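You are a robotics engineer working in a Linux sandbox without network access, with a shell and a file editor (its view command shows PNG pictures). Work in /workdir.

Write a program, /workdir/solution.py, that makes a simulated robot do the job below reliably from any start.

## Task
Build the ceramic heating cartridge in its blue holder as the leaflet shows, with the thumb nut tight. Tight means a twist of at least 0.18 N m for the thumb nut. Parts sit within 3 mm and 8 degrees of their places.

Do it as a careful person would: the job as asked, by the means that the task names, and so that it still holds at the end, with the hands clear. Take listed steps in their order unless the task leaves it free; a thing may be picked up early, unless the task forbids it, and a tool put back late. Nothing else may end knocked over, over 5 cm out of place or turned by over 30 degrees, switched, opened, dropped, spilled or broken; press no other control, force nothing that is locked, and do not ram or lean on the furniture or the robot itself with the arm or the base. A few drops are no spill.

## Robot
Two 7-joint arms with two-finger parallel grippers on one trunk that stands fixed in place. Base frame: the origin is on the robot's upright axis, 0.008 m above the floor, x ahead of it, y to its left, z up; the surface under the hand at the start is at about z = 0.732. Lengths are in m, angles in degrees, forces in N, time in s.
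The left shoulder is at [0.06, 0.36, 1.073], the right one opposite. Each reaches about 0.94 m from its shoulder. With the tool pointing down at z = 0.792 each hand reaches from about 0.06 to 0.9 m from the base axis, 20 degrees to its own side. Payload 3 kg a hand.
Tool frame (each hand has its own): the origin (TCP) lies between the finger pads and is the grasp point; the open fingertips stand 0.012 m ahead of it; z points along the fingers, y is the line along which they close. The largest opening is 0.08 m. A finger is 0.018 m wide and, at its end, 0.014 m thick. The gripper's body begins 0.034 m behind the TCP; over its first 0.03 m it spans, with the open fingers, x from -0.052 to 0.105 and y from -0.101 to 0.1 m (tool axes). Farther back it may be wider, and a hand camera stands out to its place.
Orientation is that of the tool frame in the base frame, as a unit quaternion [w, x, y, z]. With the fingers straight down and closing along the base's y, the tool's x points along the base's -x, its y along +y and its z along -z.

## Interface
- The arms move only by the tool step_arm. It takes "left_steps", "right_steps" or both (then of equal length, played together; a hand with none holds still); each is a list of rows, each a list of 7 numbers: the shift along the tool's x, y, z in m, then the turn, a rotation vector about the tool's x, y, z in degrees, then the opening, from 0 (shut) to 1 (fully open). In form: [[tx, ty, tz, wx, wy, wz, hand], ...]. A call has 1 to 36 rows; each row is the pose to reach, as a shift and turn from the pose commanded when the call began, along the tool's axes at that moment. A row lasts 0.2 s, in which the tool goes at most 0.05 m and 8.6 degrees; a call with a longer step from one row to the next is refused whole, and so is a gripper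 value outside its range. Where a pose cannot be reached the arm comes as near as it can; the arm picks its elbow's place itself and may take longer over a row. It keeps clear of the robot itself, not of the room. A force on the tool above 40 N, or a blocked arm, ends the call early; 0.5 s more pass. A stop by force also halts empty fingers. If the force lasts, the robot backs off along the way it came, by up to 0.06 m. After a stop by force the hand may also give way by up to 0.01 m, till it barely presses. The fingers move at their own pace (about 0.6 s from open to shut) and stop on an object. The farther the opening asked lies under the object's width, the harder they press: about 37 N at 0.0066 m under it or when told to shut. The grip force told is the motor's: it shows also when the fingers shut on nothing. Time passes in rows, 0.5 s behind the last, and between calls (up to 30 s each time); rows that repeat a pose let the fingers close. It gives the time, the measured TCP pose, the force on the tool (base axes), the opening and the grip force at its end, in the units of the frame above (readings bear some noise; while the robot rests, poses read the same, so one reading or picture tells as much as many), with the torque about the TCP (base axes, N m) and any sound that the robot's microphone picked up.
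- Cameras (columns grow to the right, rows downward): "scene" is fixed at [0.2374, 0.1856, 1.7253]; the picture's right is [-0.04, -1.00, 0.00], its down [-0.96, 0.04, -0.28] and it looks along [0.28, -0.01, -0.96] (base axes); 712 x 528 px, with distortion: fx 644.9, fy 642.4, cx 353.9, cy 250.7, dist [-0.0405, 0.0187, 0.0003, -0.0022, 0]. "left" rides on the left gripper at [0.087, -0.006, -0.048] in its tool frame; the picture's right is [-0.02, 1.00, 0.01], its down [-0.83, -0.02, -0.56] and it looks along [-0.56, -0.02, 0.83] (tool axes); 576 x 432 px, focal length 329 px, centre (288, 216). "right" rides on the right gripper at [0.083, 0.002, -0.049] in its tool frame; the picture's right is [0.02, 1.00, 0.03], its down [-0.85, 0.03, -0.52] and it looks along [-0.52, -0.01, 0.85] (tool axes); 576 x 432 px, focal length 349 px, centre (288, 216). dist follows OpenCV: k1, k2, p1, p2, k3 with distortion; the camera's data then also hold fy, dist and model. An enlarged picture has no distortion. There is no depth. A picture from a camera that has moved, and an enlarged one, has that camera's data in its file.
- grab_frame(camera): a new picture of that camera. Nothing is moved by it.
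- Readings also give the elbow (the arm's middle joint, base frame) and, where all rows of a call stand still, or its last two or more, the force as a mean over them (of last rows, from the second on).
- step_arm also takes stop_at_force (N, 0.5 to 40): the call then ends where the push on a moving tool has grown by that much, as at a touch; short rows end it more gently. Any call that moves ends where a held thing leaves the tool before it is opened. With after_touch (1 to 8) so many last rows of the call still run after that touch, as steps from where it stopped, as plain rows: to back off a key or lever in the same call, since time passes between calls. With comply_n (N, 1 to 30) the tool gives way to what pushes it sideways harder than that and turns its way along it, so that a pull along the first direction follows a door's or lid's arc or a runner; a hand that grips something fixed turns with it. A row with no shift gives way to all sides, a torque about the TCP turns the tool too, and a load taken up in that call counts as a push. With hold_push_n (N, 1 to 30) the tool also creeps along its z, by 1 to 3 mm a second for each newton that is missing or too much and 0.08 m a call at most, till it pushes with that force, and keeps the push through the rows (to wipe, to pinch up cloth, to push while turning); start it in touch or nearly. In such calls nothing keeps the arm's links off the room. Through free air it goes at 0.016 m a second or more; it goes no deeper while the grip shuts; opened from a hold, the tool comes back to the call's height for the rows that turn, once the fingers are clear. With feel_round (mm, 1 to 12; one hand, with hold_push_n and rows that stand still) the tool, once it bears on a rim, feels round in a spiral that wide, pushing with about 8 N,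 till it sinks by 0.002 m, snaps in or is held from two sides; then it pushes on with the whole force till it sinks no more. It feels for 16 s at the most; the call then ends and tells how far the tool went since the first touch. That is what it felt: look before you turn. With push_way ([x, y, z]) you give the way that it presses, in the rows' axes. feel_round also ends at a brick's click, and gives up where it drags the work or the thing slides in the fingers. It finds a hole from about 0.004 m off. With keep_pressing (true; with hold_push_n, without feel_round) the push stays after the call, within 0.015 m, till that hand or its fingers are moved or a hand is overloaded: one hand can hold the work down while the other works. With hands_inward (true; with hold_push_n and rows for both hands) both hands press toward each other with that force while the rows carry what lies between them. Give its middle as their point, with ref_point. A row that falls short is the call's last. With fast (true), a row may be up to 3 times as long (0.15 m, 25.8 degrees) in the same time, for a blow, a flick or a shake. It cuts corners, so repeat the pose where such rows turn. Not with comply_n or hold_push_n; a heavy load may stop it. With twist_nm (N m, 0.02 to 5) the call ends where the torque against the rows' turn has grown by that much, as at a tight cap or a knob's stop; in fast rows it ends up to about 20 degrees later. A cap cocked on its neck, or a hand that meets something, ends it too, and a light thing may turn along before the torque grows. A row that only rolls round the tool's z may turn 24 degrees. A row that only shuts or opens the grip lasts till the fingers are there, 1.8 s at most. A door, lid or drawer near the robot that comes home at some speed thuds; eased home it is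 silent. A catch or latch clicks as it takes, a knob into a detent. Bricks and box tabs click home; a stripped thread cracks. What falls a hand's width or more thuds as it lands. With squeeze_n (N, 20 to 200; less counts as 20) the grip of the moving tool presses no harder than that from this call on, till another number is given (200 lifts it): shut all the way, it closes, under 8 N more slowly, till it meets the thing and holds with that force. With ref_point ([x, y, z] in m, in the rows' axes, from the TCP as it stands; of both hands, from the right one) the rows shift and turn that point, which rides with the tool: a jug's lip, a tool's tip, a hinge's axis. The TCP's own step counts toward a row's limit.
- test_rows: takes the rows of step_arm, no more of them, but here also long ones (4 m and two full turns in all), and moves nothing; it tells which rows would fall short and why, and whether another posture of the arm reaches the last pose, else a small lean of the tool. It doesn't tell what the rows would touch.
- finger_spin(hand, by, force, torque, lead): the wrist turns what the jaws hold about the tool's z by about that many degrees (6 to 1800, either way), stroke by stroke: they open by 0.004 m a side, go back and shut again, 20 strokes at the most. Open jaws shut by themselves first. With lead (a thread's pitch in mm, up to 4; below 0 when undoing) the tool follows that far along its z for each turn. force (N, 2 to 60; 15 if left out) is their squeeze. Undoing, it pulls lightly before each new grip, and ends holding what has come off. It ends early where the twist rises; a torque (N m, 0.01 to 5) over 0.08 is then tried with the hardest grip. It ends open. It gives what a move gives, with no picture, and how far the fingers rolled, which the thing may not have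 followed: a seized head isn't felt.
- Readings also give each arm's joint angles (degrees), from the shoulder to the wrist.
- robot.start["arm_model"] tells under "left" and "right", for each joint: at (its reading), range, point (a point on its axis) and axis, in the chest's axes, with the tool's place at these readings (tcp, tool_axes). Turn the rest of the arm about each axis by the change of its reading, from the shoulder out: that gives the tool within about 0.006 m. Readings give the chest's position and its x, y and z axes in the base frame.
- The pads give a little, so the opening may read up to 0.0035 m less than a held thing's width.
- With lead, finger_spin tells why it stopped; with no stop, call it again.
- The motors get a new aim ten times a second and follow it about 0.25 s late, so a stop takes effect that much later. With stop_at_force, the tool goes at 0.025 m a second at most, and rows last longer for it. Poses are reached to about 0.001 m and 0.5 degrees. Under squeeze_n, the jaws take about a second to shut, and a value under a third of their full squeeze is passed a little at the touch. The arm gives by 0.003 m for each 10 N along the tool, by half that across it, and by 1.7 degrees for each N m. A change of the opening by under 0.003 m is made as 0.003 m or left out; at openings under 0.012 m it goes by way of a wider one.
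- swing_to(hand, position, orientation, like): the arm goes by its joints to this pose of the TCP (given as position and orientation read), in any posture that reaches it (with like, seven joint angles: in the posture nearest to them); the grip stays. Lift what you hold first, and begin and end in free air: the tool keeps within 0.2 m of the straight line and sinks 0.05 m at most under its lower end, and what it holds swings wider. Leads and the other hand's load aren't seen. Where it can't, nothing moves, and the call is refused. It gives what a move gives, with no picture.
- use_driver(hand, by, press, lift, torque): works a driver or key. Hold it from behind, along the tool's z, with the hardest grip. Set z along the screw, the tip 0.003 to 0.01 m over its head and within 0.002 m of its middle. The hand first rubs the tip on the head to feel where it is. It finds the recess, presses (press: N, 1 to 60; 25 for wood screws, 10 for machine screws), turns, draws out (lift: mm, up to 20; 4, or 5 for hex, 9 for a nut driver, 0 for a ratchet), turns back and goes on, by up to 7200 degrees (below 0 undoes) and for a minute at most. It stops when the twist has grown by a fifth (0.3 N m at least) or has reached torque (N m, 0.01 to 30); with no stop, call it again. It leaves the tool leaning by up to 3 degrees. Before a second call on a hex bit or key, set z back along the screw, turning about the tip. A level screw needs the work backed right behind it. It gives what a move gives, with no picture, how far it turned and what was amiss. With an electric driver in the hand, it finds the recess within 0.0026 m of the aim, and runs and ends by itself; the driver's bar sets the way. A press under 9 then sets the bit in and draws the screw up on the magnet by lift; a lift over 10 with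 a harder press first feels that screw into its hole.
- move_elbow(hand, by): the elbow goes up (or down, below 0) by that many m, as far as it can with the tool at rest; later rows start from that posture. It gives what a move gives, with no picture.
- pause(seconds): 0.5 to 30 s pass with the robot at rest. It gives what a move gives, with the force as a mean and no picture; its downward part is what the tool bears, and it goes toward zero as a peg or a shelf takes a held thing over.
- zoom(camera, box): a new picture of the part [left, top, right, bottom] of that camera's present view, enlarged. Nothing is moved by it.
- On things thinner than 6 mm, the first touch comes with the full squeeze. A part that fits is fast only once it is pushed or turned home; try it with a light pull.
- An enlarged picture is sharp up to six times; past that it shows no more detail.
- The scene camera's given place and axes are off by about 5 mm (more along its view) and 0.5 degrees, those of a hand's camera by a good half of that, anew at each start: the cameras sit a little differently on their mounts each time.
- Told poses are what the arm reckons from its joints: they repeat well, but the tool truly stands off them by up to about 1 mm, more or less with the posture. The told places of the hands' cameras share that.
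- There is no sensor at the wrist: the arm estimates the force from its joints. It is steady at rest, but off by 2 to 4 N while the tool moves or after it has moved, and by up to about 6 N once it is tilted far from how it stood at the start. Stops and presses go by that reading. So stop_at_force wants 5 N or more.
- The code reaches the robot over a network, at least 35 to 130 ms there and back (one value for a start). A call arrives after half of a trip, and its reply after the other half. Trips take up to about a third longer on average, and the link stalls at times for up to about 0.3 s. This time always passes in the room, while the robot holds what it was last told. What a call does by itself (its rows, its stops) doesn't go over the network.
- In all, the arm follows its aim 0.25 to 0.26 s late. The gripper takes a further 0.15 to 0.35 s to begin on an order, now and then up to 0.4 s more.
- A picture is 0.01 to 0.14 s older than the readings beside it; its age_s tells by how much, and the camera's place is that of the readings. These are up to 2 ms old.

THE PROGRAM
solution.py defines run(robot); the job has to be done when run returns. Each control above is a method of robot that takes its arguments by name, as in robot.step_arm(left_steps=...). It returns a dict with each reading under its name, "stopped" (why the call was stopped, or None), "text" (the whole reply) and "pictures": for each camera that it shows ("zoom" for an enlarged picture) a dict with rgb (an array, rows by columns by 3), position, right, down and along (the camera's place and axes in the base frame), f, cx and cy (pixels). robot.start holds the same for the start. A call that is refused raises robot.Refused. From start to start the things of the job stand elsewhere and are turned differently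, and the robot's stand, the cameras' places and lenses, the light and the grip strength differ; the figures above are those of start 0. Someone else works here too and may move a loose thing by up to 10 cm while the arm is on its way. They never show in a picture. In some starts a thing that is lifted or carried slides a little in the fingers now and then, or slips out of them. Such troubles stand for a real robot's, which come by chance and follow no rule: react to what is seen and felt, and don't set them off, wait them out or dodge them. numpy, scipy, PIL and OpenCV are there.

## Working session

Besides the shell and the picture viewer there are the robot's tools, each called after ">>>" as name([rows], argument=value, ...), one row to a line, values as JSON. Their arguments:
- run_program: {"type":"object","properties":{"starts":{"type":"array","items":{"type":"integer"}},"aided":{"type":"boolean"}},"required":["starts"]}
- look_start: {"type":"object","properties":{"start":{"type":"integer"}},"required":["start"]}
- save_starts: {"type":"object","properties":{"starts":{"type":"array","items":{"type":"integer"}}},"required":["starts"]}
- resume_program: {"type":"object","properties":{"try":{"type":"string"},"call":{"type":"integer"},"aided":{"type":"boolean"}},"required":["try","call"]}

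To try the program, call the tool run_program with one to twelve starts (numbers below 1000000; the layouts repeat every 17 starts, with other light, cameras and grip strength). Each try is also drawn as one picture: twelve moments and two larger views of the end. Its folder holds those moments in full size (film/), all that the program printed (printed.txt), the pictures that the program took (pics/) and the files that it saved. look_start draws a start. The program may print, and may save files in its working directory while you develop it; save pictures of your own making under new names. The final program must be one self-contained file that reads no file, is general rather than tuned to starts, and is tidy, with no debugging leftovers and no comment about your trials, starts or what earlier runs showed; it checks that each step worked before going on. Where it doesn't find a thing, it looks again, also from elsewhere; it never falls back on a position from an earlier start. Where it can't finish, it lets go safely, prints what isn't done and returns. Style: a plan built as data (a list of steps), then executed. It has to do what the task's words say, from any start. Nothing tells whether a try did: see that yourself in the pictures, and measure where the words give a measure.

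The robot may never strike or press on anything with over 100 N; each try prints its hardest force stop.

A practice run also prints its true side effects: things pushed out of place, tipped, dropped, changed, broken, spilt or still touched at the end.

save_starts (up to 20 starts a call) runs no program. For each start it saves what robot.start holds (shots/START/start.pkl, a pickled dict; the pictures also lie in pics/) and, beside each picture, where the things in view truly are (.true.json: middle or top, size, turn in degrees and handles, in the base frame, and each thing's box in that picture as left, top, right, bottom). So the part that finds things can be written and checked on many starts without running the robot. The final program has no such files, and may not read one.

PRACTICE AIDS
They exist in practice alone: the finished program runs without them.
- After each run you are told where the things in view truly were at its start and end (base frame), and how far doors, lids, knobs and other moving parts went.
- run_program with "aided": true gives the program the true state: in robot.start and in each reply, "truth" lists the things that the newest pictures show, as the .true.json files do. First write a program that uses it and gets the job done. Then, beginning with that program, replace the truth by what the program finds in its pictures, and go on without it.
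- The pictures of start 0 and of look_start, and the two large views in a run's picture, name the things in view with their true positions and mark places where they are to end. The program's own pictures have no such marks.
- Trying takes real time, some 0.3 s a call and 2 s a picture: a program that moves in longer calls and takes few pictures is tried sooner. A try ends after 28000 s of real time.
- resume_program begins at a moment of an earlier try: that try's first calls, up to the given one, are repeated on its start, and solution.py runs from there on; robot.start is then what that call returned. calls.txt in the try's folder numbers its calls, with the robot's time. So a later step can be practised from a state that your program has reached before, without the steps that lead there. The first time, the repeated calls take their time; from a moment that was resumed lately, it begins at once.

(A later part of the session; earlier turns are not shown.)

>>> run_program(starts=[172,173,174,175,176,177,178,179,180,181,182,183])

```text
start 172: the program ran to its end; ended at 724 s after 495 calls; force stops 0; side effects: none; picture: runs/060_start172/film.png
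truly, at the start (base frame, m): terminal head middle [0.452, 0.193, 0.834], turned 123.0 degrees; white spacer middle [0.613, -0.2, 0.742], turned 119.0 degrees; white spacer middle [0.587, 0.015, 0.742], turned 167.0 degrees; wound segment middle [0.416, 0.141, 0.742], turned 167.0 degrees; wound segment middle [0.494, -0.156, 0.742], turned -136.0 degrees; wound segment middle [0.509, 0.124, 0.742], turned -106.0 degrees; wound segment middle [0.652, 0.436, 0.742], turned 6.0 degrees; brown end piece middle [0.691, 0.251, 0.74], turned -175.0 degrees; thick washer middle [0.691, 0.142, 0.735], turned 58.0 degrees; thumb nut middle [0.683, 0.324, 0.74], turned 81.0 degrees; copper short element middle [0.767, -0.294, 0.796], turned -99.0 degrees
truly, at the end (base frame, m): terminal head middle [0.617, 0.165, 0.842], turned 79.0 degrees; white spacer middle [0.618, 0.164, 0.779], turned 78.0 degrees; wound segment middle [0.618, 0.166, 0.869], turned -103.0 degrees; wound segment middle [0.618, 0.165, 0.892], turned 79.0 degrees; brown end piece middle [0.618, 0.166, 0.912], turned -101.0 degrees; thick washer middle [0.618, 0.165, 0.926], turned 56.0 degrees; thumb nut middle [0.617, 0.165, 0.939], turned -159.0 degrees; round cover middle [0.647, -0.477, 0.895], turned -99.0 degrees; small boiler middle [0.657, -0.479, 0.806], turned -99.0 degrees; copper short element middle [0.767, -0.294, 0.796], turned -99.0 degrees
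Done: find the holder
Done: survey the bench
Done: find the parts
Done: calibrate the camera from close by
Done: seat the terminal head in the holder
Done: put a white spacer on the rod
Done: put a white spacer on the rod
Done: put a wound segment on the rod
Done: put a wound segment on the rod
Done: put a wound segment on the rod
Done: put a wound segment on the rod
Done: put a brown end piece on the rod
Done: put a thick washer on the rod
Done: put a thumb nut on the rod
The thumb nut withstands 0.42 N m.
Done: screw the thumb nut tight
Done: take the hands away

start 173: the program ran to its end; ended at 713 s after 525 calls; force stops 0; side effects: none; picture: runs/060_start173/film.png
truly, at the start (base frame, m): terminal head middle [0.639, 0.379, 0.841], turned -13.0 degrees; white spacer middle [0.454, 0.081, 0.756], turned -14.0 degrees; white spacer middle [0.691, 0.321, 0.756], turned 24.0 degrees; wound segment middle [0.449, 0.169, 0.756], turned -91.0 degrees; wound segment middle [0.576, -0.037, 0.756], turned 111.0 degrees; wound segment middle [0.717, 0.091, 0.756], turned -148.0 degrees; wound segment middle [0.739, 0.005, 0.756], turned -53.0 degrees; brown end piece middle [0.741, 0.231, 0.755], turned -18.0 degrees; thick washer middle [0.676, 0.184, 0.75], turned -59.0 degrees; thumb nut middle [0.661, 0.074, 0.755], turned -155.0 degrees
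truly, at the end (base frame, m): terminal head middle [0.611, 0.169, 0.848], turned -96.0 degrees; white spacer middle [0.612, 0.168, 0.79], turned -96.0 degrees; white spacer middle [0.611, 0.168, 0.811], turned 85.0 degrees; wound segment middle [0.611, 0.169, 0.852], turned -97.0 degrees; wound segment middle [0.612, 0.168, 0.832], turned 83.0 degrees; wound segment middle [0.611, 0.168, 0.894], turned -94.0 degrees; wound segment middle [0.611, 0.168, 0.873], turned -96.0 degrees; brown end piece middle [0.611, 0.168, 0.913], turned -97.0 degrees; thick washer middle [0.611, 0.168, 0.925], turned -62.0 degrees; thumb nut middle [0.611, 0.169, 0.937], turned -40.0 degrees; round cover middle [0.701, -0.468, 0.919], turned -94.0 degrees; small boiler middle [0.712, -0.469, 0.825], turned -94.0 degrees
Done: find the holder
Done: survey the bench
Done: find the parts
Done: calibrate the camera from close by
Trouble with 'seat the terminal head in the holder': the terminal head caught on the pocket's rim
Trouble with 'seat the terminal head in the holder': the terminal head caught on the pocket's rim
Done: seat the terminal head in the holder
Done: put a white spacer on the rod
Done: put a white spacer on the rod
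Done: put a wound segment on the rod
Done: put a wound segment on the rod
Done: put a wound segment on the rod
Done: put a wound segment on the rod
Done: put a brown end piece on the rod
Done: put a thick washer on the rod
Done: put a thumb nut on the rod
The thumb nut withstands 0.43 N m.
Done: screw the thumb nut tight
Done: take the hands away

start 174: the program ran to its end; ended at 698 s after 468 calls; force stops 0; side effects: none; picture: runs/060_start174/film.png
truly, at the start (base frame, m): terminal head middle [0.71, 0.404, 0.832], turned -155.0 degrees; white spacer middle [0.7, 0.234, 0.745], turned 126.0 degrees; white spacer middle [0.576, 0.053, 0.745], turned 150.0 degrees; wound segment middle [0.672, 0.484, 0.745], turned -108.0 degrees; wound segment middle [0.542, 0.466, 0.745], turned -116.0 degrees; wound segment middle [0.594, -0.019, 0.745], turned 168.0 degrees; wound segment middle [0.487, 0.245, 0.745], turned 68.0 degrees; brown end piece middle [0.543, 0.361, 0.743], turned 126.0 degrees; thick washer middle [0.409, 0.075, 0.738], turned 29.0 degrees; thumb nut middle [0.723, 0.096, 0.743], turned 99.0 degrees; copper short element middle [0.814, -0.205, 0.8], turned -90.0 degrees
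truly, at the end (base frame, m): terminal head middle [0.595, 0.225, 0.84], turned -92.0 degrees; white spacer middle [0.596, 0.226, 0.802], turned 88.0 degrees; white spacer middle [0.595, 0.225, 0.78], turned 88.0 degrees; wound segment middle [0.596, 0.225, 0.888], turned 87.0 degrees; wound segment middle [0.595, 0.226, 0.845], turned -93.0 degrees; wound segment middle [0.595, 0.225, 0.867], turned 87.0 degrees; wound segment middle [0.596, 0.226, 0.823], turned 88.0 degrees; brown end piece middle [0.595, 0.225, 0.908], turned 87.0 degrees; thick washer middle [0.595, 0.226, 0.921], turned 24.0 degrees; thumb nut middle [0.595, 0.225, 0.933], turned 41.0 degrees; round cover middle [0.724, -0.405, 0.901], turned -90.0 degrees; small boiler middle [0.735, -0.405, 0.81], turned -90.0 degrees
Done: find the holder
Done: survey the bench
Done: find the parts
Done: calibrate the camera from close by
Done: seat the terminal head in the holder
Done: put a white spacer on the rod
Done: put a white spacer on the rod
Done: put a wound segment on the rod
Done: put a wound segment on the rod
Done: put a wound segment on the rod
Done: put a wound segment on the rod
Done: put a brown end piece on the rod
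Done: put a thick washer on the rod
Done: put a thumb nut on the rod
The thumb nut withstands 0.21 N m.
Done: screw the thumb nut tight
Done: take the hands away

start 175: the program ran to its end; ended at 734 s after 538 calls; force stops 0; side effects: none; picture: runs/060_start175/film.png
truly, at the start (base frame, m): terminal head middle [0.666, 0.293, 0.845], turned -27.0 degrees; white spacer middle [0.599, 0.028, 0.758], turned 140.0 degrees; white spacer middle [0.472, 0.362, 0.758], turned -71.0 degrees; wound segment middle [0.36, -0.082, 0.758], turned -65.0 degrees; wound segment middle [0.564, -0.033, 0.758], turned -3.0 degrees; wound segment middle [0.566, 0.36, 0.758], turned -144.0 degrees; wound segment middle [0.695, 0.112, 0.758], turned -52.0 degrees; brown end piece middle [0.735, 0.378, 0.756], turned -150.0 degrees; thick washer middle [0.659, -0.043, 0.751], turned 167.0 degrees; thumb nut middle [0.406, 0.13, 0.756], turned 48.0 degrees; copper short element middle [0.762, -0.276, 0.815], turned -96.0 degrees; cartridge leaflet middle [0.871, 0.03, 0.872], turned -90.0 degrees; small boiler middle [0.664, -0.468, 0.825], turned -96.0 degrees
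truly, at the end (base frame, m): terminal head middle [0.584, 0.173, 0.853], turned -98.0 degrees; white spacer middle [0.584, 0.174, 0.814], turned 82.0 degrees; white spacer middle [0.585, 0.173, 0.793], turned -99.0 degrees; wound segment middle [0.584, 0.174, 0.858], turned -98.0 degrees; wound segment middle [0.585, 0.174, 0.836], turned 82.0 degrees; wound segment middle [0.585, 0.174, 0.879], turned -98.0 degrees; wound segment middle [0.585, 0.173, 0.901], turned 82.0 degrees; brown end piece middle [0.585, 0.174, 0.921], turned -98.0 degrees; thick washer middle [0.585, 0.174, 0.933], turned 164.0 degrees; thumb nut middle [0.584, 0.173, 0.946], turned 64.0 degrees; round cover middle [0.653, -0.467, 0.918], turned -96.0 degrees; small boiler middle [0.664, -0.468, 0.825], turned -96.0 degrees; copper short element middle [0.762, -0.276, 0.815], turned -96.0 degrees
Done: find the holder
Done: survey the bench
Done: find the parts
Done: calibrate the camera from close by
Done: seat the terminal head in the holder
Done: put a white spacer on the rod
Done: put a white spacer on the rod
Done: put a wound segment on the rod
Done: put a wound segment on the rod
Done: put a wound segment on the rod
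Trouble with 'put a wound segment on the rod': the left arm was stopped on its way: stopped in row 4 (left hand): the held thing left the tool; the commanded pose is now the measured one
Done: put a wound segment on the rod
Done: put a brown end piece on the rod
Done: put a thick washer on the rod
Done: put a thumb nut on the rod
The thumb nut withstands 0.46 N m.
Done: screw the thumb nut tight
Done: take the hands away

start 176: the program ran to its end; ended at 611 s after 417 calls; force stops 0; side effects: none; picture: runs/060_start176/film.png
truly, at the start (base frame, m): terminal head middle [0.517, 0.45, 0.836], turned 70.0 degrees; white spacer middle [0.542, 0.193, 0.746], turned -138.0 degrees; white spacer middle [0.666, 0.256, 0.746], turned 178.0 degrees; wound segment middle [0.457, 0.244, 0.746], turned -128.0 degrees; wound segment middle [0.416, 0.45, 0.746], turned -18.0 degrees; wound segment middle [0.639, 0.026, 0.746], turned -172.0 degrees; wound segment middle [0.598, 0.526, 0.746], turned -32.0 degrees; brown end piece middle [0.814, 0.124, 0.744], turned 5.0 degrees; thick washer middle [0.576, 0.084, 0.739], turned 123.0 degrees; thumb nut middle [0.711, 0.296, 0.744], turned 66.0 degrees
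truly, at the end (base frame, m): terminal head middle [0.556, 0.332, 0.844], turned 102.0 degrees; white spacer middle [0.557, 0.332, 0.782], turned -78.0 degrees; white spacer middle [0.556, 0.332, 0.804], turned -79.0 degrees; wound segment middle [0.556, 0.332, 0.87], turned -78.0 degrees; wound segment middle [0.556, 0.333, 0.893], turned -78.0 degrees; wound segment middle [0.557, 0.332, 0.826], turned 102.0 degrees; wound segment middle [0.556, 0.332, 0.848], turned -78.0 degrees; brown end piece middle [0.556, 0.333, 0.913], turned 102.0 degrees; thick washer middle [0.556, 0.333, 0.926], turned 119.0 degrees; thumb nut middle [0.556, 0.332, 0.939], turned -3.0 degrees
Done: find the holder
Done: survey the bench
Done: find the parts
Done: calibrate the camera from close by
Done: seat the terminal head in the holder
Done: put a white spacer on the rod
Done: put a white spacer on the rod
Done: put a wound segment on the rod
Done: put a wound segment on the rod
Done: put a wound segment on the rod
Done: put a wound segment on the rod
Done: put a brown end piece on the rod
Done: put a thick washer on the rod
Done: put a thumb nut on the rod
The thumb nut withstands 0.46 N m.
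Done: screw the thumb nut tight
Done: take the hands away

start 177: the program ran to its end; ended at 884 s after 565 calls; force stops 0; side effects: none; picture: runs/060_start177/film.png
truly, at the start (base frame, m): terminal head middle [0.707, 0.321, 0.843], turned 66.0 degrees; white spacer middle [0.738, 0.033, 0.756], turned 140.0 degrees; white spacer middle [0.723, -0.222, 0.756], turned 104.0 degrees; wound segment middle [0.742, 0.122, 0.756], turned 75.0 degrees; wound segment middle [0.632, -0.074, 0.756], turned -64.0 degrees; wound segment middle [0.69, 0.185, 0.756], turned -88.0 degrees; wound segment middle [0.737, -0.078, 0.756], turned 2.0 degrees; brown end piece middle [0.62, -0.144, 0.754], turned -106.0 degrees; thick washer middle [0.391, -0.101, 0.749], turned 158.0 degrees; thumb nut middle [0.451, -0.009, 0.754], turned 100.0 degrees; copper short element middle [0.78, -0.406, 0.81], turned -101.0 degrees; round cover middle [0.655, -0.587, 0.909], turned -101.0 degrees; small boiler middle [0.666, -0.589, 0.82], turned -101.0 degrees
truly, at the end (base frame, m): terminal head middle [0.642, 0.057, 0.851], turned 77.0 degrees; white spacer middle [0.642, 0.056, 0.812], turned -104.0 degrees; white spacer middle [0.642, 0.057, 0.791], turned 77.0 degrees; wound segment middle [0.642, 0.058, 0.856], turned 77.0 degrees; wound segment middle [0.642, 0.057, 0.877], turned -104.0 degrees; wound segment middle [0.643, 0.057, 0.834], turned -103.0 degrees; wound segment middle [0.642, 0.057, 0.899], turned -103.0 degrees; brown end piece middle [0.642, 0.057, 0.918], turned -104.0 degrees; thick washer middle [0.642, 0.056, 0.931], turned 159.0 degrees; thumb nut middle [0.642, 0.057, 0.944], turned -44.0 degrees; round cover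 middle [0.655, -0.587, 0.909], turned -101.0 degrees; small boiler middle [0.666, -0.589, 0.82], turned -101.0 degrees; copper short element middle [0.78, -0.406, 0.81], turned -101.0 degrees
Done: find the holder
Done: survey the bench
Done: find the parts
Done: calibrate the camera from close by
Done: seat the terminal head in the holder
Done: put a white spacer on the rod
Done: put a white spacer on the rod
Done: put a wound segment on the rod
Trouble with 'put a wound segment on the rod': the wound segment is not in the fingers
Done: put a wound segment on the rod
Done: put a wound segment on the rod
Done: put a wound segment on the rod
Done: put a brown end piece on the rod
Done: put a thick washer on the rod
Done: put a thumb nut on the rod
The thumb nut withstands 0.28 N m.
Done: screw the thumb nut tight
Done: take the hands away

start 178: the program ran to its end; ended at 718 s after 519 calls; force stops 0; side effects: none; picture: runs/060_start178/film.png
truly, at the start (base frame, m): terminal head middle [0.567, 0.274, 0.828], turned -10.0 degrees; white spacer middle [0.462, 0.064, 0.741], turned -59.0 degrees; white spacer middle [0.63, -0.21, 0.741], turned 171.0 degrees; wound segment middle [0.564, 0.13, 0.741], turned 173.0 degrees; wound segment middle [0.725, 0.244, 0.741], turned 87.0 degrees; wound segment middle [0.698, -0.064, 0.741], turned -144.0 degrees; wound segment middle [0.791, 0.077, 0.741], turned -16.0 degrees; brown end piece middle [0.503, 0.137, 0.739], turned -27.0 degrees; thick washer middle [0.763, 0.199, 0.734], turned 50.0 degrees; thumb nut middle [0.624, -0.126, 0.739], turned 80.0 degrees; copper short element middle [0.814, -0.36, 0.796], turned -97.0 degrees; round cover middle [0.702, -0.549, 0.894], turned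 -97.0 degrees; small boiler middle [0.713, -0.55, 0.805], turned -97.0 degrees
truly, at the end (base frame, m): terminal head middle [0.646, 0.092, 0.836], turned -99.0 degrees; white spacer middle [0.646, 0.091, 0.776], turned -100.0 degrees; white spacer middle [0.645, 0.092, 0.797], turned -100.0 degrees; wound segment middle [0.646, 0.092, 0.862], turned 81.0 degrees; wound segment middle [0.646, 0.092, 0.841], turned 78.0 degrees; wound segment middle [0.646, 0.092, 0.819], turned -100.0 degrees; wound segment middle [0.646, 0.092, 0.884], turned -99.0 degrees; brown end piece middle [0.646, 0.092, 0.903], turned -100.0 degrees; thick washer middle [0.646, 0.092, 0.916], turned 47.0 degrees; thumb nut middle [0.646, 0.092, 0.929], turned -96.0 degrees; round cover middle [0.702, -0.549, 0.894], turned -97.0 degrees; small boiler middle [0.713, -0.55, 0.805], turned -97.0 degrees
Done: find the holder
Done: survey the bench
Done: find the parts
Done: calibrate the camera from close by
Done: seat the terminal head in the holder
Done: put a white spacer on the rod
Trouble with 'put a white spacer on the rod': the white spacer is not in the fingers
Done: put a white spacer on the rod
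Done: put a wound segment on the rod
Done: put a wound segment on the rod
Done: put a wound segment on the rod
Done: put a wound segment on the rod
Done: put a brown end piece on the rod
Done: put a thick washer on the rod
Done: put a thumb nut on the rod
The thumb nut withstands 0.37 N m.
Done: screw the thumb nut tight
Done: take the hands away

start 179: the program ran to its end; ended at 628 s after 426 calls; force stops 0; side effects: none; picture: runs/060_start179/film.png
truly, at the start (base frame, m): terminal head middle [0.548, 0.478, 0.849], turned 127.0 degrees; white spacer middle [0.682, 0.306, 0.755], turned -23.0 degrees; white spacer middle [0.544, 0.399, 0.755], turned -60.0 degrees; wound segment middle [0.402, 0.294, 0.755], turned -12.0 degrees; wound segment middle [0.581, 0.144, 0.755], turned -21.0 degrees; wound segment middle [0.733, 0.566, 0.755], turned -149.0 degrees; wound segment middle [0.445, 0.217, 0.755], turned 76.0 degrees; brown end piece middle [0.729, -0.081, 0.753], turned -115.0 degrees; thick washer middle [0.65, 0.049, 0.748], turned 58.0 degrees; thumb nut middle [0.465, 0.014, 0.753], turned 144.0 degrees
truly, at the end (base frame, m): terminal head middle [0.588, 0.26, 0.857], turned 96.0 degrees; white spacer middle [0.588, 0.259, 0.816], turned -84.0 degrees; white spacer middle [0.588, 0.259, 0.793], turned -84.0 degrees; wound segment middle [0.588, 0.26, 0.885], turned -84.0 degrees; wound segment middle [0.588, 0.26, 0.839], turned -84.0 degrees; wound segment middle [0.589, 0.259, 0.908], turned 97.0 degrees; wound segment middle [0.588, 0.26, 0.862], turned 96.0 degrees; brown end piece middle [0.588, 0.26, 0.929], turned -84.0 degrees; thick washer middle [0.587, 0.26, 0.943], turned 55.0 degrees;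 thumb nut middle [0.588, 0.26, 0.956], turned 108.0 degrees; round cover middle [0.809, -0.344, 0.912], turned -82.0 degrees
Done: find the holder
Done: survey the bench
Done: find the parts
Done: calibrate the camera from close by
Done: seat the terminal head in the holder
Done: put a white spacer on the rod
Done: put a white spacer on the rod
Done: put a wound segment on the rod
Done: put a wound segment on the rod
Done: put a wound segment on the rod
Done: put a wound segment on the rod
Done: put a brown end piece on the rod
Done: put a thick washer on the rod
Trouble with 'put a thumb nut on the rod': the left arm was stopped on its way: stopped in row 11 (left hand): the held thing left the tool; the commanded pose is now the measured one
Done: put a thumb nut on the rod
The thumb nut withstands 0.45 N m.
Done: screw the thumb nut tight
Done: take the hands away

start 180: the program ran to its end; ended at 678 s after 434 calls; force stops 0; side effects: none; picture: runs/060_start180/film.png
truly, at the start (base frame, m): terminal head middle [0.327, 0.345, 0.857], turned 43.0 degrees; white spacer middle [0.34, 0.171, 0.761], turned -93.0 degrees; white spacer middle [0.595, 0.025, 0.761], turned -44.0 degrees; wound segment middle [0.452, 0.422, 0.761], turned -14.0 degrees; wound segment middle [0.542, 0.398, 0.761], turned 109.0 degrees; wound segment middle [0.668, 0.505, 0.761], turned -81.0 degrees; wound segment middle [0.594, 0.339, 0.761], turned -16.0 degrees; brown end piece middle [0.483, -0.058, 0.759], turned -3.0 degrees; thick washer middle [0.625, 0.298, 0.753], turned 131.0 degrees; thumb nut middle [0.561, -0.059, 0.759], turned -102.0 degrees; cartridge leaflet middle [0.813, 0.122, 0.879], turned -92.0 degrees; copper short element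 middle [0.769, -0.181, 0.815], turned -85.0 degrees; round cover middle [0.699, -0.388, 0.914], turned -85.0 degrees
truly, at the end (base frame, m): terminal head middle [0.509, 0.227, 0.866], turned 93.0 degrees; brown end piece middle [0.509, 0.227, 0.94], turned 93.0 degrees; thick washer middle [0.51, 0.226, 0.954], turned 128.0 degrees; thumb nut middle [0.509, 0.227, 0.968], turned -67.0 degrees; round cover middle [0.699, -0.388, 0.914], turned -85.0 degrees; small boiler middle [0.709, -0.387, 0.824], turned -85.0 degrees
Done: find the holder
Done: survey the bench
Done: find the parts
Done: calibrate the camera from close by
Done: seat the terminal head in the holder
Done: put a white spacer on the rod
Done: put a white spacer on the rod
Done: put a wound segment on the rod
Done: put a wound segment on the rod
Done: put a wound segment on the rod
Done: put a wound segment on the rod
Done: put a brown end piece on the rod
Done: put a thick washer on the rod
Done: put a thumb nut on the rod
The thumb nut withstands 0.42 N m.
Done: screw the thumb nut tight
Done: take the hands away

start 181: the program ran to its end; ended at 407 s after 407 calls; force stops 0; side effects: none; picture: runs/060_start181/film.png
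truly, at the start (base frame, m): terminal head middle [0.422, 0.539, 0.839], turned 114.0 degrees; white spacer middle [0.497, 0.499, 0.75], turned 107.0 degrees; white spacer middle [0.713, 0.515, 0.75], turned -80.0 degrees; wound segment middle [0.673, 0.02, 0.75], turned 32.0 degrees; wound segment middle [0.485, 0.37, 0.75], turned 100.0 degrees; wound segment middle [0.564, 0.236, 0.75], turned 122.0 degrees; wound segment middle [0.711, 0.372, 0.75], turned 154.0 degrees; brown end piece middle [0.649, 0.487, 0.748], turned -170.0 degrees; thick washer middle [0.569, 0.127, 0.743], turned -90.0 degrees; thumb nut middle [0.658, 0.302, 0.748], turned -2.0 degrees; copper short element middle [0.861, 0.001, 0.805], turned -79.0 degrees; round cover middle [0.81, -0.212, 0.903], turned -79.0 degrees
truly, at the end (base frame, m): terminal head middle [0.298, 0.485, 0.751], turned 114.0 degrees; white spacer middle [0.497, 0.499, 0.75], turned 107.0 degrees; white spacer middle [0.713, 0.515, 0.75], turned -80.0 degrees; wound segment middle [0.673, 0.02, 0.75], turned 32.0 degrees; wound segment middle [0.485, 0.37, 0.75], turned 100.0 degrees; wound segment middle [0.564, 0.236, 0.75], turned 122.0 degrees; wound segment middle [0.711, 0.372, 0.75], turned 154.0 degrees; brown end piece middle [0.649, 0.487, 0.748], turned -170.0 degrees; thick washer middle [0.569, 0.127, 0.743], turned -90.0 degrees; thumb nut middle [0.658, 0.302, 0.748], turned -2.0 degrees
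Done: find the holder
Done: survey the bench
Done: find the parts
Done: calibrate the camera from close by
Trouble with 'seat the terminal head in the holder': the terminal head is not in the fingers
Trouble with 'seat the terminal head in the holder': the terminal head does not lie in the fingers as it should
Trouble with 'seat the terminal head in the holder': the hand can't get at the fallen terminal head
Trouble with 'seat the terminal head in the holder': the hand can't get at the fallen terminal head
Trouble with 'seat the terminal head in the holder': the hand can't get at the fallen terminal head
Trouble with 'seat the terminal head in the holder': the hand can't get at the fallen terminal head
Not done: seat the terminal head in the holder; put a white spacer on the rod; put a white spacer on the rod; put a wound segment on the rod; put a wound segment on the rod; put a wound segment on the rod; put a wound segment on the rod; put a brown end piece on the rod; put a thick washer on the rod; put a thumb nut on the rod; screw the thumb nut tight; take the hands away

start 182: the program ran to its end; ended at 708 s after 482 calls; force stops 0; side effects: none; picture: runs/060_start182/film.png
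truly, at the start (base frame, m): terminal head middle [0.372, 0.215, 0.834], turned -98.0 degrees; white spacer middle [0.405, 0.459, 0.747], turned 175.0 degrees; white spacer middle [0.443, 0.265, 0.747], turned 124.0 degrees; wound segment middle [0.636, -0.08, 0.747], turned -40.0 degrees; wound segment middle [0.445, 0.035, 0.747], turned -50.0 degrees; wound segment middle [0.537, 0.356, 0.747], turned 90.0 degrees; wound segment middle [0.533, 0.096, 0.747], turned 56.0 degrees; brown end piece middle [0.445, 0.34, 0.745], turned -16.0 degrees; thick washer middle [0.611, 0.261, 0.74], turned -85.0 degrees; thumb nut middle [0.542, -0.012, 0.745], turned -121.0 degrees; copper short element middle [0.772, -0.187, 0.802], turned -85.0 degrees; cartridge leaflet middle [0.796, 0.313, 0.869], turned -83.0 degrees
truly, at the end (base frame, m): terminal head middle [0.512, 0.22, 0.841], turned -86.0 degrees; white spacer middle [0.511, 0.221, 0.782], turned 94.0 degrees; white spacer middle [0.513, 0.22, 0.803], turned 94.0 degrees; wound segment middle [0.513, 0.221, 0.846], turned -87.0 degrees; wound segment middle [0.512, 0.22, 0.824], turned 92.0 degrees; wound segment middle [0.512, 0.221, 0.888], turned 93.0 degrees; wound segment middle [0.512, 0.221, 0.867], turned 93.0 degrees; brown end piece middle [0.512, 0.221, 0.908], turned -87.0 degrees; thick washer middle [0.512, 0.221, 0.921], turned -88.0 degrees; thumb nut middle [0.512, 0.22, 0.933], turned 138.0 degrees; round cover middle [0.702, -0.394, 0.901], turned -85.0 degrees; small boiler middle [0.713, -0.393, 0.812], turned -85.0 degrees; cartridge leaflet middle [0.796, 0.313, 0.869], turned -83.0 degrees
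Done: find the holder
Done: survey the bench
Done: find the parts
Done: calibrate the camera from close by
Done: seat the terminal head in the holder
Done: put a white spacer on the rod
Done: put a white spacer on the rod
Done: put a wound segment on the rod
Done: put a wound segment on the rod
Done: put a wound segment on the rod
Done: put a wound segment on the rod
Done: put a brown end piece on the rod
Done: put a thick washer on the rod
Done: put a thumb nut on the rod
The thumb nut withstands 0.40 N m.
Done: screw the thumb nut tight
Done: take the hands away

start 183: the program ran to its end; ended at 804 s after 655 calls; force stops 0; side effects: none; picture: runs/060_start183/film.png
truly, at the start (base frame, m): terminal head middle [0.668, 0.412, 0.854], turned -24.0 degrees; white spacer middle [0.502, 0.449, 0.758], turned -9.0 degrees; white spacer middle [0.42, -0.065, 0.758], turned -78.0 degrees; wound segment middle [0.423, 0.307, 0.758], turned -152.0 degrees; wound segment middle [0.713, 0.312, 0.758], turned -154.0 degrees; wound segment middle [0.634, 0.154, 0.758], turned 147.0 degrees; wound segment middle [0.568, -0.091, 0.758], turned 123.0 degrees; brown end piece middle [0.442, 0.168, 0.756], turned -11.0 degrees; thick washer middle [0.451, 0.03, 0.751], turned -61.0 degrees; thumb nut middle [0.416, 0.221, 0.756], turned 103.0 degrees; copper short element middle [0.765, -0.197, 0.811], turned -91.0 degrees; round cover middle [0.672, -0.395, 0.908], turned -91.0 degrees; small boiler middle [0.682, -0.396, 0.82], turned -91.0 degrees; cartridge leaflet middle [0.867, 0.162, 0.889], turned -86.0 degrees
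truly, at the end (base frame, m): terminal head middle [0.553, 0.237, 0.862], turned -93.0 degrees; white spacer middle [0.553, 0.237, 0.82], turned 86.0 degrees; white spacer middle [0.554, 0.236, 0.797], turned -93.0 degrees; wound segment middle [0.552, 0.236, 0.891], turned -93.0 degrees; wound segment middle [0.553, 0.236, 0.915], turned -93.0 degrees; wound segment middle [0.552, 0.236, 0.844], turned 86.0 degrees; wound segment middle [0.552, 0.236, 0.868], turned 85.0 degrees; brown end piece middle [0.552, 0.236, 0.936], turned -93.0 degrees; thick washer middle [0.552, 0.236, 0.95], turned -59.0 degrees; thumb nut middle [0.553, 0.237, 0.964], turned 92.0 degrees; round cover middle [0.672, -0.395, 0.908], turned -91.0 degrees; small boiler middle [0.682, -0.396, 0.82], turned -91.0 degrees
Done: find the holder
Done: survey the bench
Done: find the parts
Done: calibrate the camera from close by
Done: seat the terminal head in the holder
Done: put a white spacer on the rod
Trouble with 'put a white spacer on the rod': the white spacer is not in the fingers
Done: put a white spacer on the rod
Done: put a wound segment on the rod
Trouble with 'put a wound segment on the rod': the wound segment is not in the fingers
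Done: put a wound segment on the rod
Done: put a wound segment on the rod
Trouble with 'put a wound segment on the rod': the left arm was stopped on its way: stopped in row 7 (left hand): the held thing left the tool; the commanded pose is now the measured one
Done: put a wound segment on the rod
Done: put a brown end piece on the rod
Done: put a thick washer on the rod
Done: put a thumb nut on the rod
The thumb nut withstands 0.42 N m.
Done: screw the thumb nut tight
Done: take the hands away
```

View /workdir/runs/060_start181/film.png

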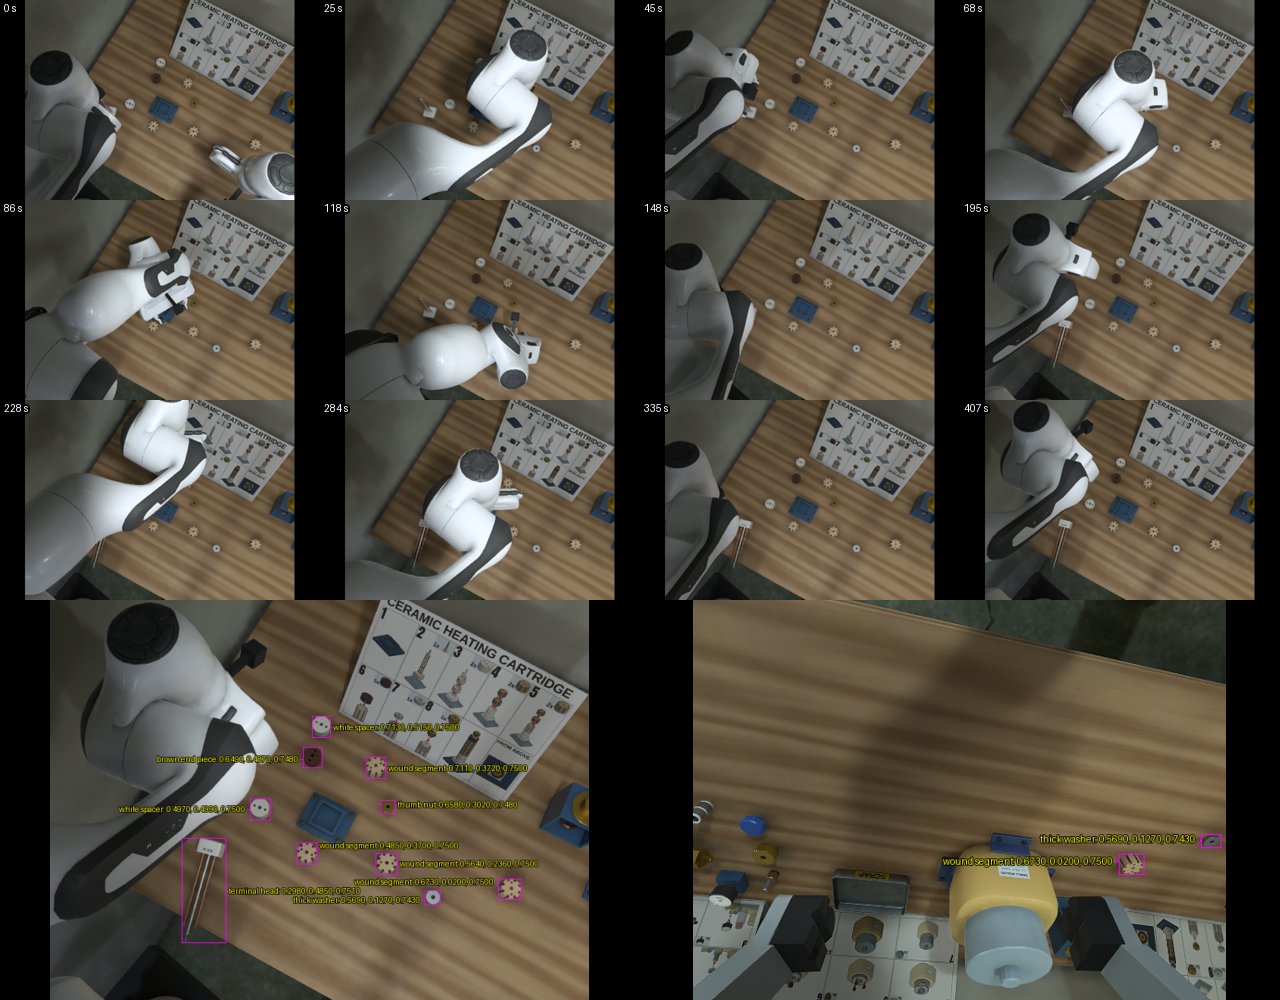

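```bash
cd /workdir && ls runs/060_start181 runs/060_start181/pics | head -60 && cut -c1-200 runs/060_start181/calls.txt | sed -n 1,140p
```

```text
runs/060_start181:
calls.txt
film
film.png
pics
printed.txt
solution.py

runs/060_start181/pics:
000_left.json
000_left.png
000_right.json
000_right.png
000_scene.json
000_scene.png
001_left.json
001_left.png
002_right.json
002_right.png
007_left.json
007_left.png
010_left.json
010_left.png
012_left.json
012_left.png
015_left.json
015_left.png
017_left.json
017_left.png
020_left.json
020_left.png
023_left.json
023_left.png
026_left.json
026_left.png
028_left.json
028_left.png
031_zoom.json
031_zoom.png
033_zoom.json
033_zoom.png
035_zoom.json
035_zoom.png
038_zoom.json
038_zoom.png
041_zoom.json
041_zoom.png
044_zoom.json
044_zoom.png
046_zoom.json
046_zoom.png
049_zoom.json
049_zoom.png
051_zoom.json
051_zoom.png
054_left.json
054_left.png
055_zoom.json
055_zoom.png
056_zoom.json
1 0.1 s grab_frame
2 0.2 s grab_frame
3 4.0 s step_arm
4 5.2 s step_arm
5 7.6 s step_arm
6 7.7 s grab_frame
7 13.2 s step_arm
8 13.3 s grab_frame
9 16.9 s step_arm
10 17.0 s grab_frame
11 19.6 s step_arm
12 19.6 s grab_frame
13 22.1 s step_arm
14 22.2 s grab_frame
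15 24.6 s step_arm
16 24.7 s grab_frame
17 26.2 s swing_to
18 28.7 s step_arm
19 28.8 s grab_frame
20 31.0 s step_arm
21 31.1 s grab_frame
22 33.5 s step_arm
23 33.6 s grab_frame
24 37.6 s step_arm
25 37.7 s zoom
26 39.9 s step_arm
27 40.0 s zoom
28 42.0 s step_arm
29 42.1 s zoom
30 45.0 s step_arm
31 45.1 s zoom
32 46.3 s swing_to
33 48.1 s step_arm
34 48.2 s zoom
35 50.3 s step_arm
36 50.4 s zoom
37 53.6 s step_arm
38 53.6 s zoom
39 56.2 s step_arm
40 56.3 s zoom
41 58.3 s step_arm
42 58.4 s zoom
43 61.8 s step_arm
44 61.9 s grab_frame
45 62.1 s zoom
46 62.4 s zoom
47 62.8 s zoom
48 63.1 s zoom
49 65.4 s swing_to
50 67.8 s step_arm
51 67.9 s grab_frame
52 68.1 s zoom
53 68.4 s zoom
54 68.8 s zoom
55 69.1 s zoom
56 69.4 s zoom
57 72.1 s step_arm
58 72.2 s grab_frame
59 72.4 s zoom
60 72.7 s zoom
61 73.0 s zoom
62 73.4 s zoom
63 73.7 s zoom
64 74.0 s zoom
65 74.5 s zoom
66 74.8 s zoom
67 75.2 s zoom
68 77.9 s step_arm
69 78.0 s grab_frame
70 78.2 s zoom
71 78.5 s zoom
72 78.8 s zoom
73 79.1 s zoom
74 79.5 s zoom
75 79.8 s zoom
76 80.2 s zoom
77 80.5 s zoom
78 80.9 s zoom
79 81.2 s zoom
80 86.2 s step_arm
81 86.3 s zoom
82 89.7 s step_arm
83 89.8 s zoom
84 93.9 s step_arm
85 94.0 s zoom
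86 98.0 s step_arm
87 98.1 s zoom
88 101.9 s step_arm
89 102.0 s zoom
90 105.5 s step_arm
91 105.6 s zoom
92 109.2 s step_arm
93 109.3 s zoom
94 114.2 s step_arm
95 114.2 s zoom
96 118.1 s step_arm
97 118.2 s zoom
98 122.7 s step_arm
99 122.8 s zoom
100 128.3 s step_arm
101 128.4 s grab_frame
102 128.6 s zoom
103 128.9 s zoom
104 129.2 s zoom
105 129.6 s zoom
106 129.9 s zoom
107 130.1 s zoom
108 130.2 s zoom
109 131.3 s step_arm
110 133.9 s step_arm
111 135.7 s step_arm
112 135.8 s zoom
113 135.9 s zoom
114 137.2 s step_arm
115 138.8 s step_arm
116 140.1 s step_arm
117 140.9 s step_arm
118 141.0 s grab_frame
119 142.3 s swing_to
120 147.5 s step_arm
121 148.3 s step_arm
122 148.4 s grab_frame
123 149.8 s swing_to
124 152.2 s step_arm
125 152.3 s grab_frame
126 154.7 s step_arm
127 154.8 s grab_frame
128 162.5 s step_arm
129 162.6 s grab_frame
130 162.8 s zoom
131 163.2 s zoom
132 163.5 s zoom
133 163.8 s zoom
134 164.1 s zoom
135 164.5 s zoom
136 164.8 s zoom
137 165.2 s zoom
138 166.8 s swing_to
139 168.8 s step_arm
140 168.9 s grab_frame
```

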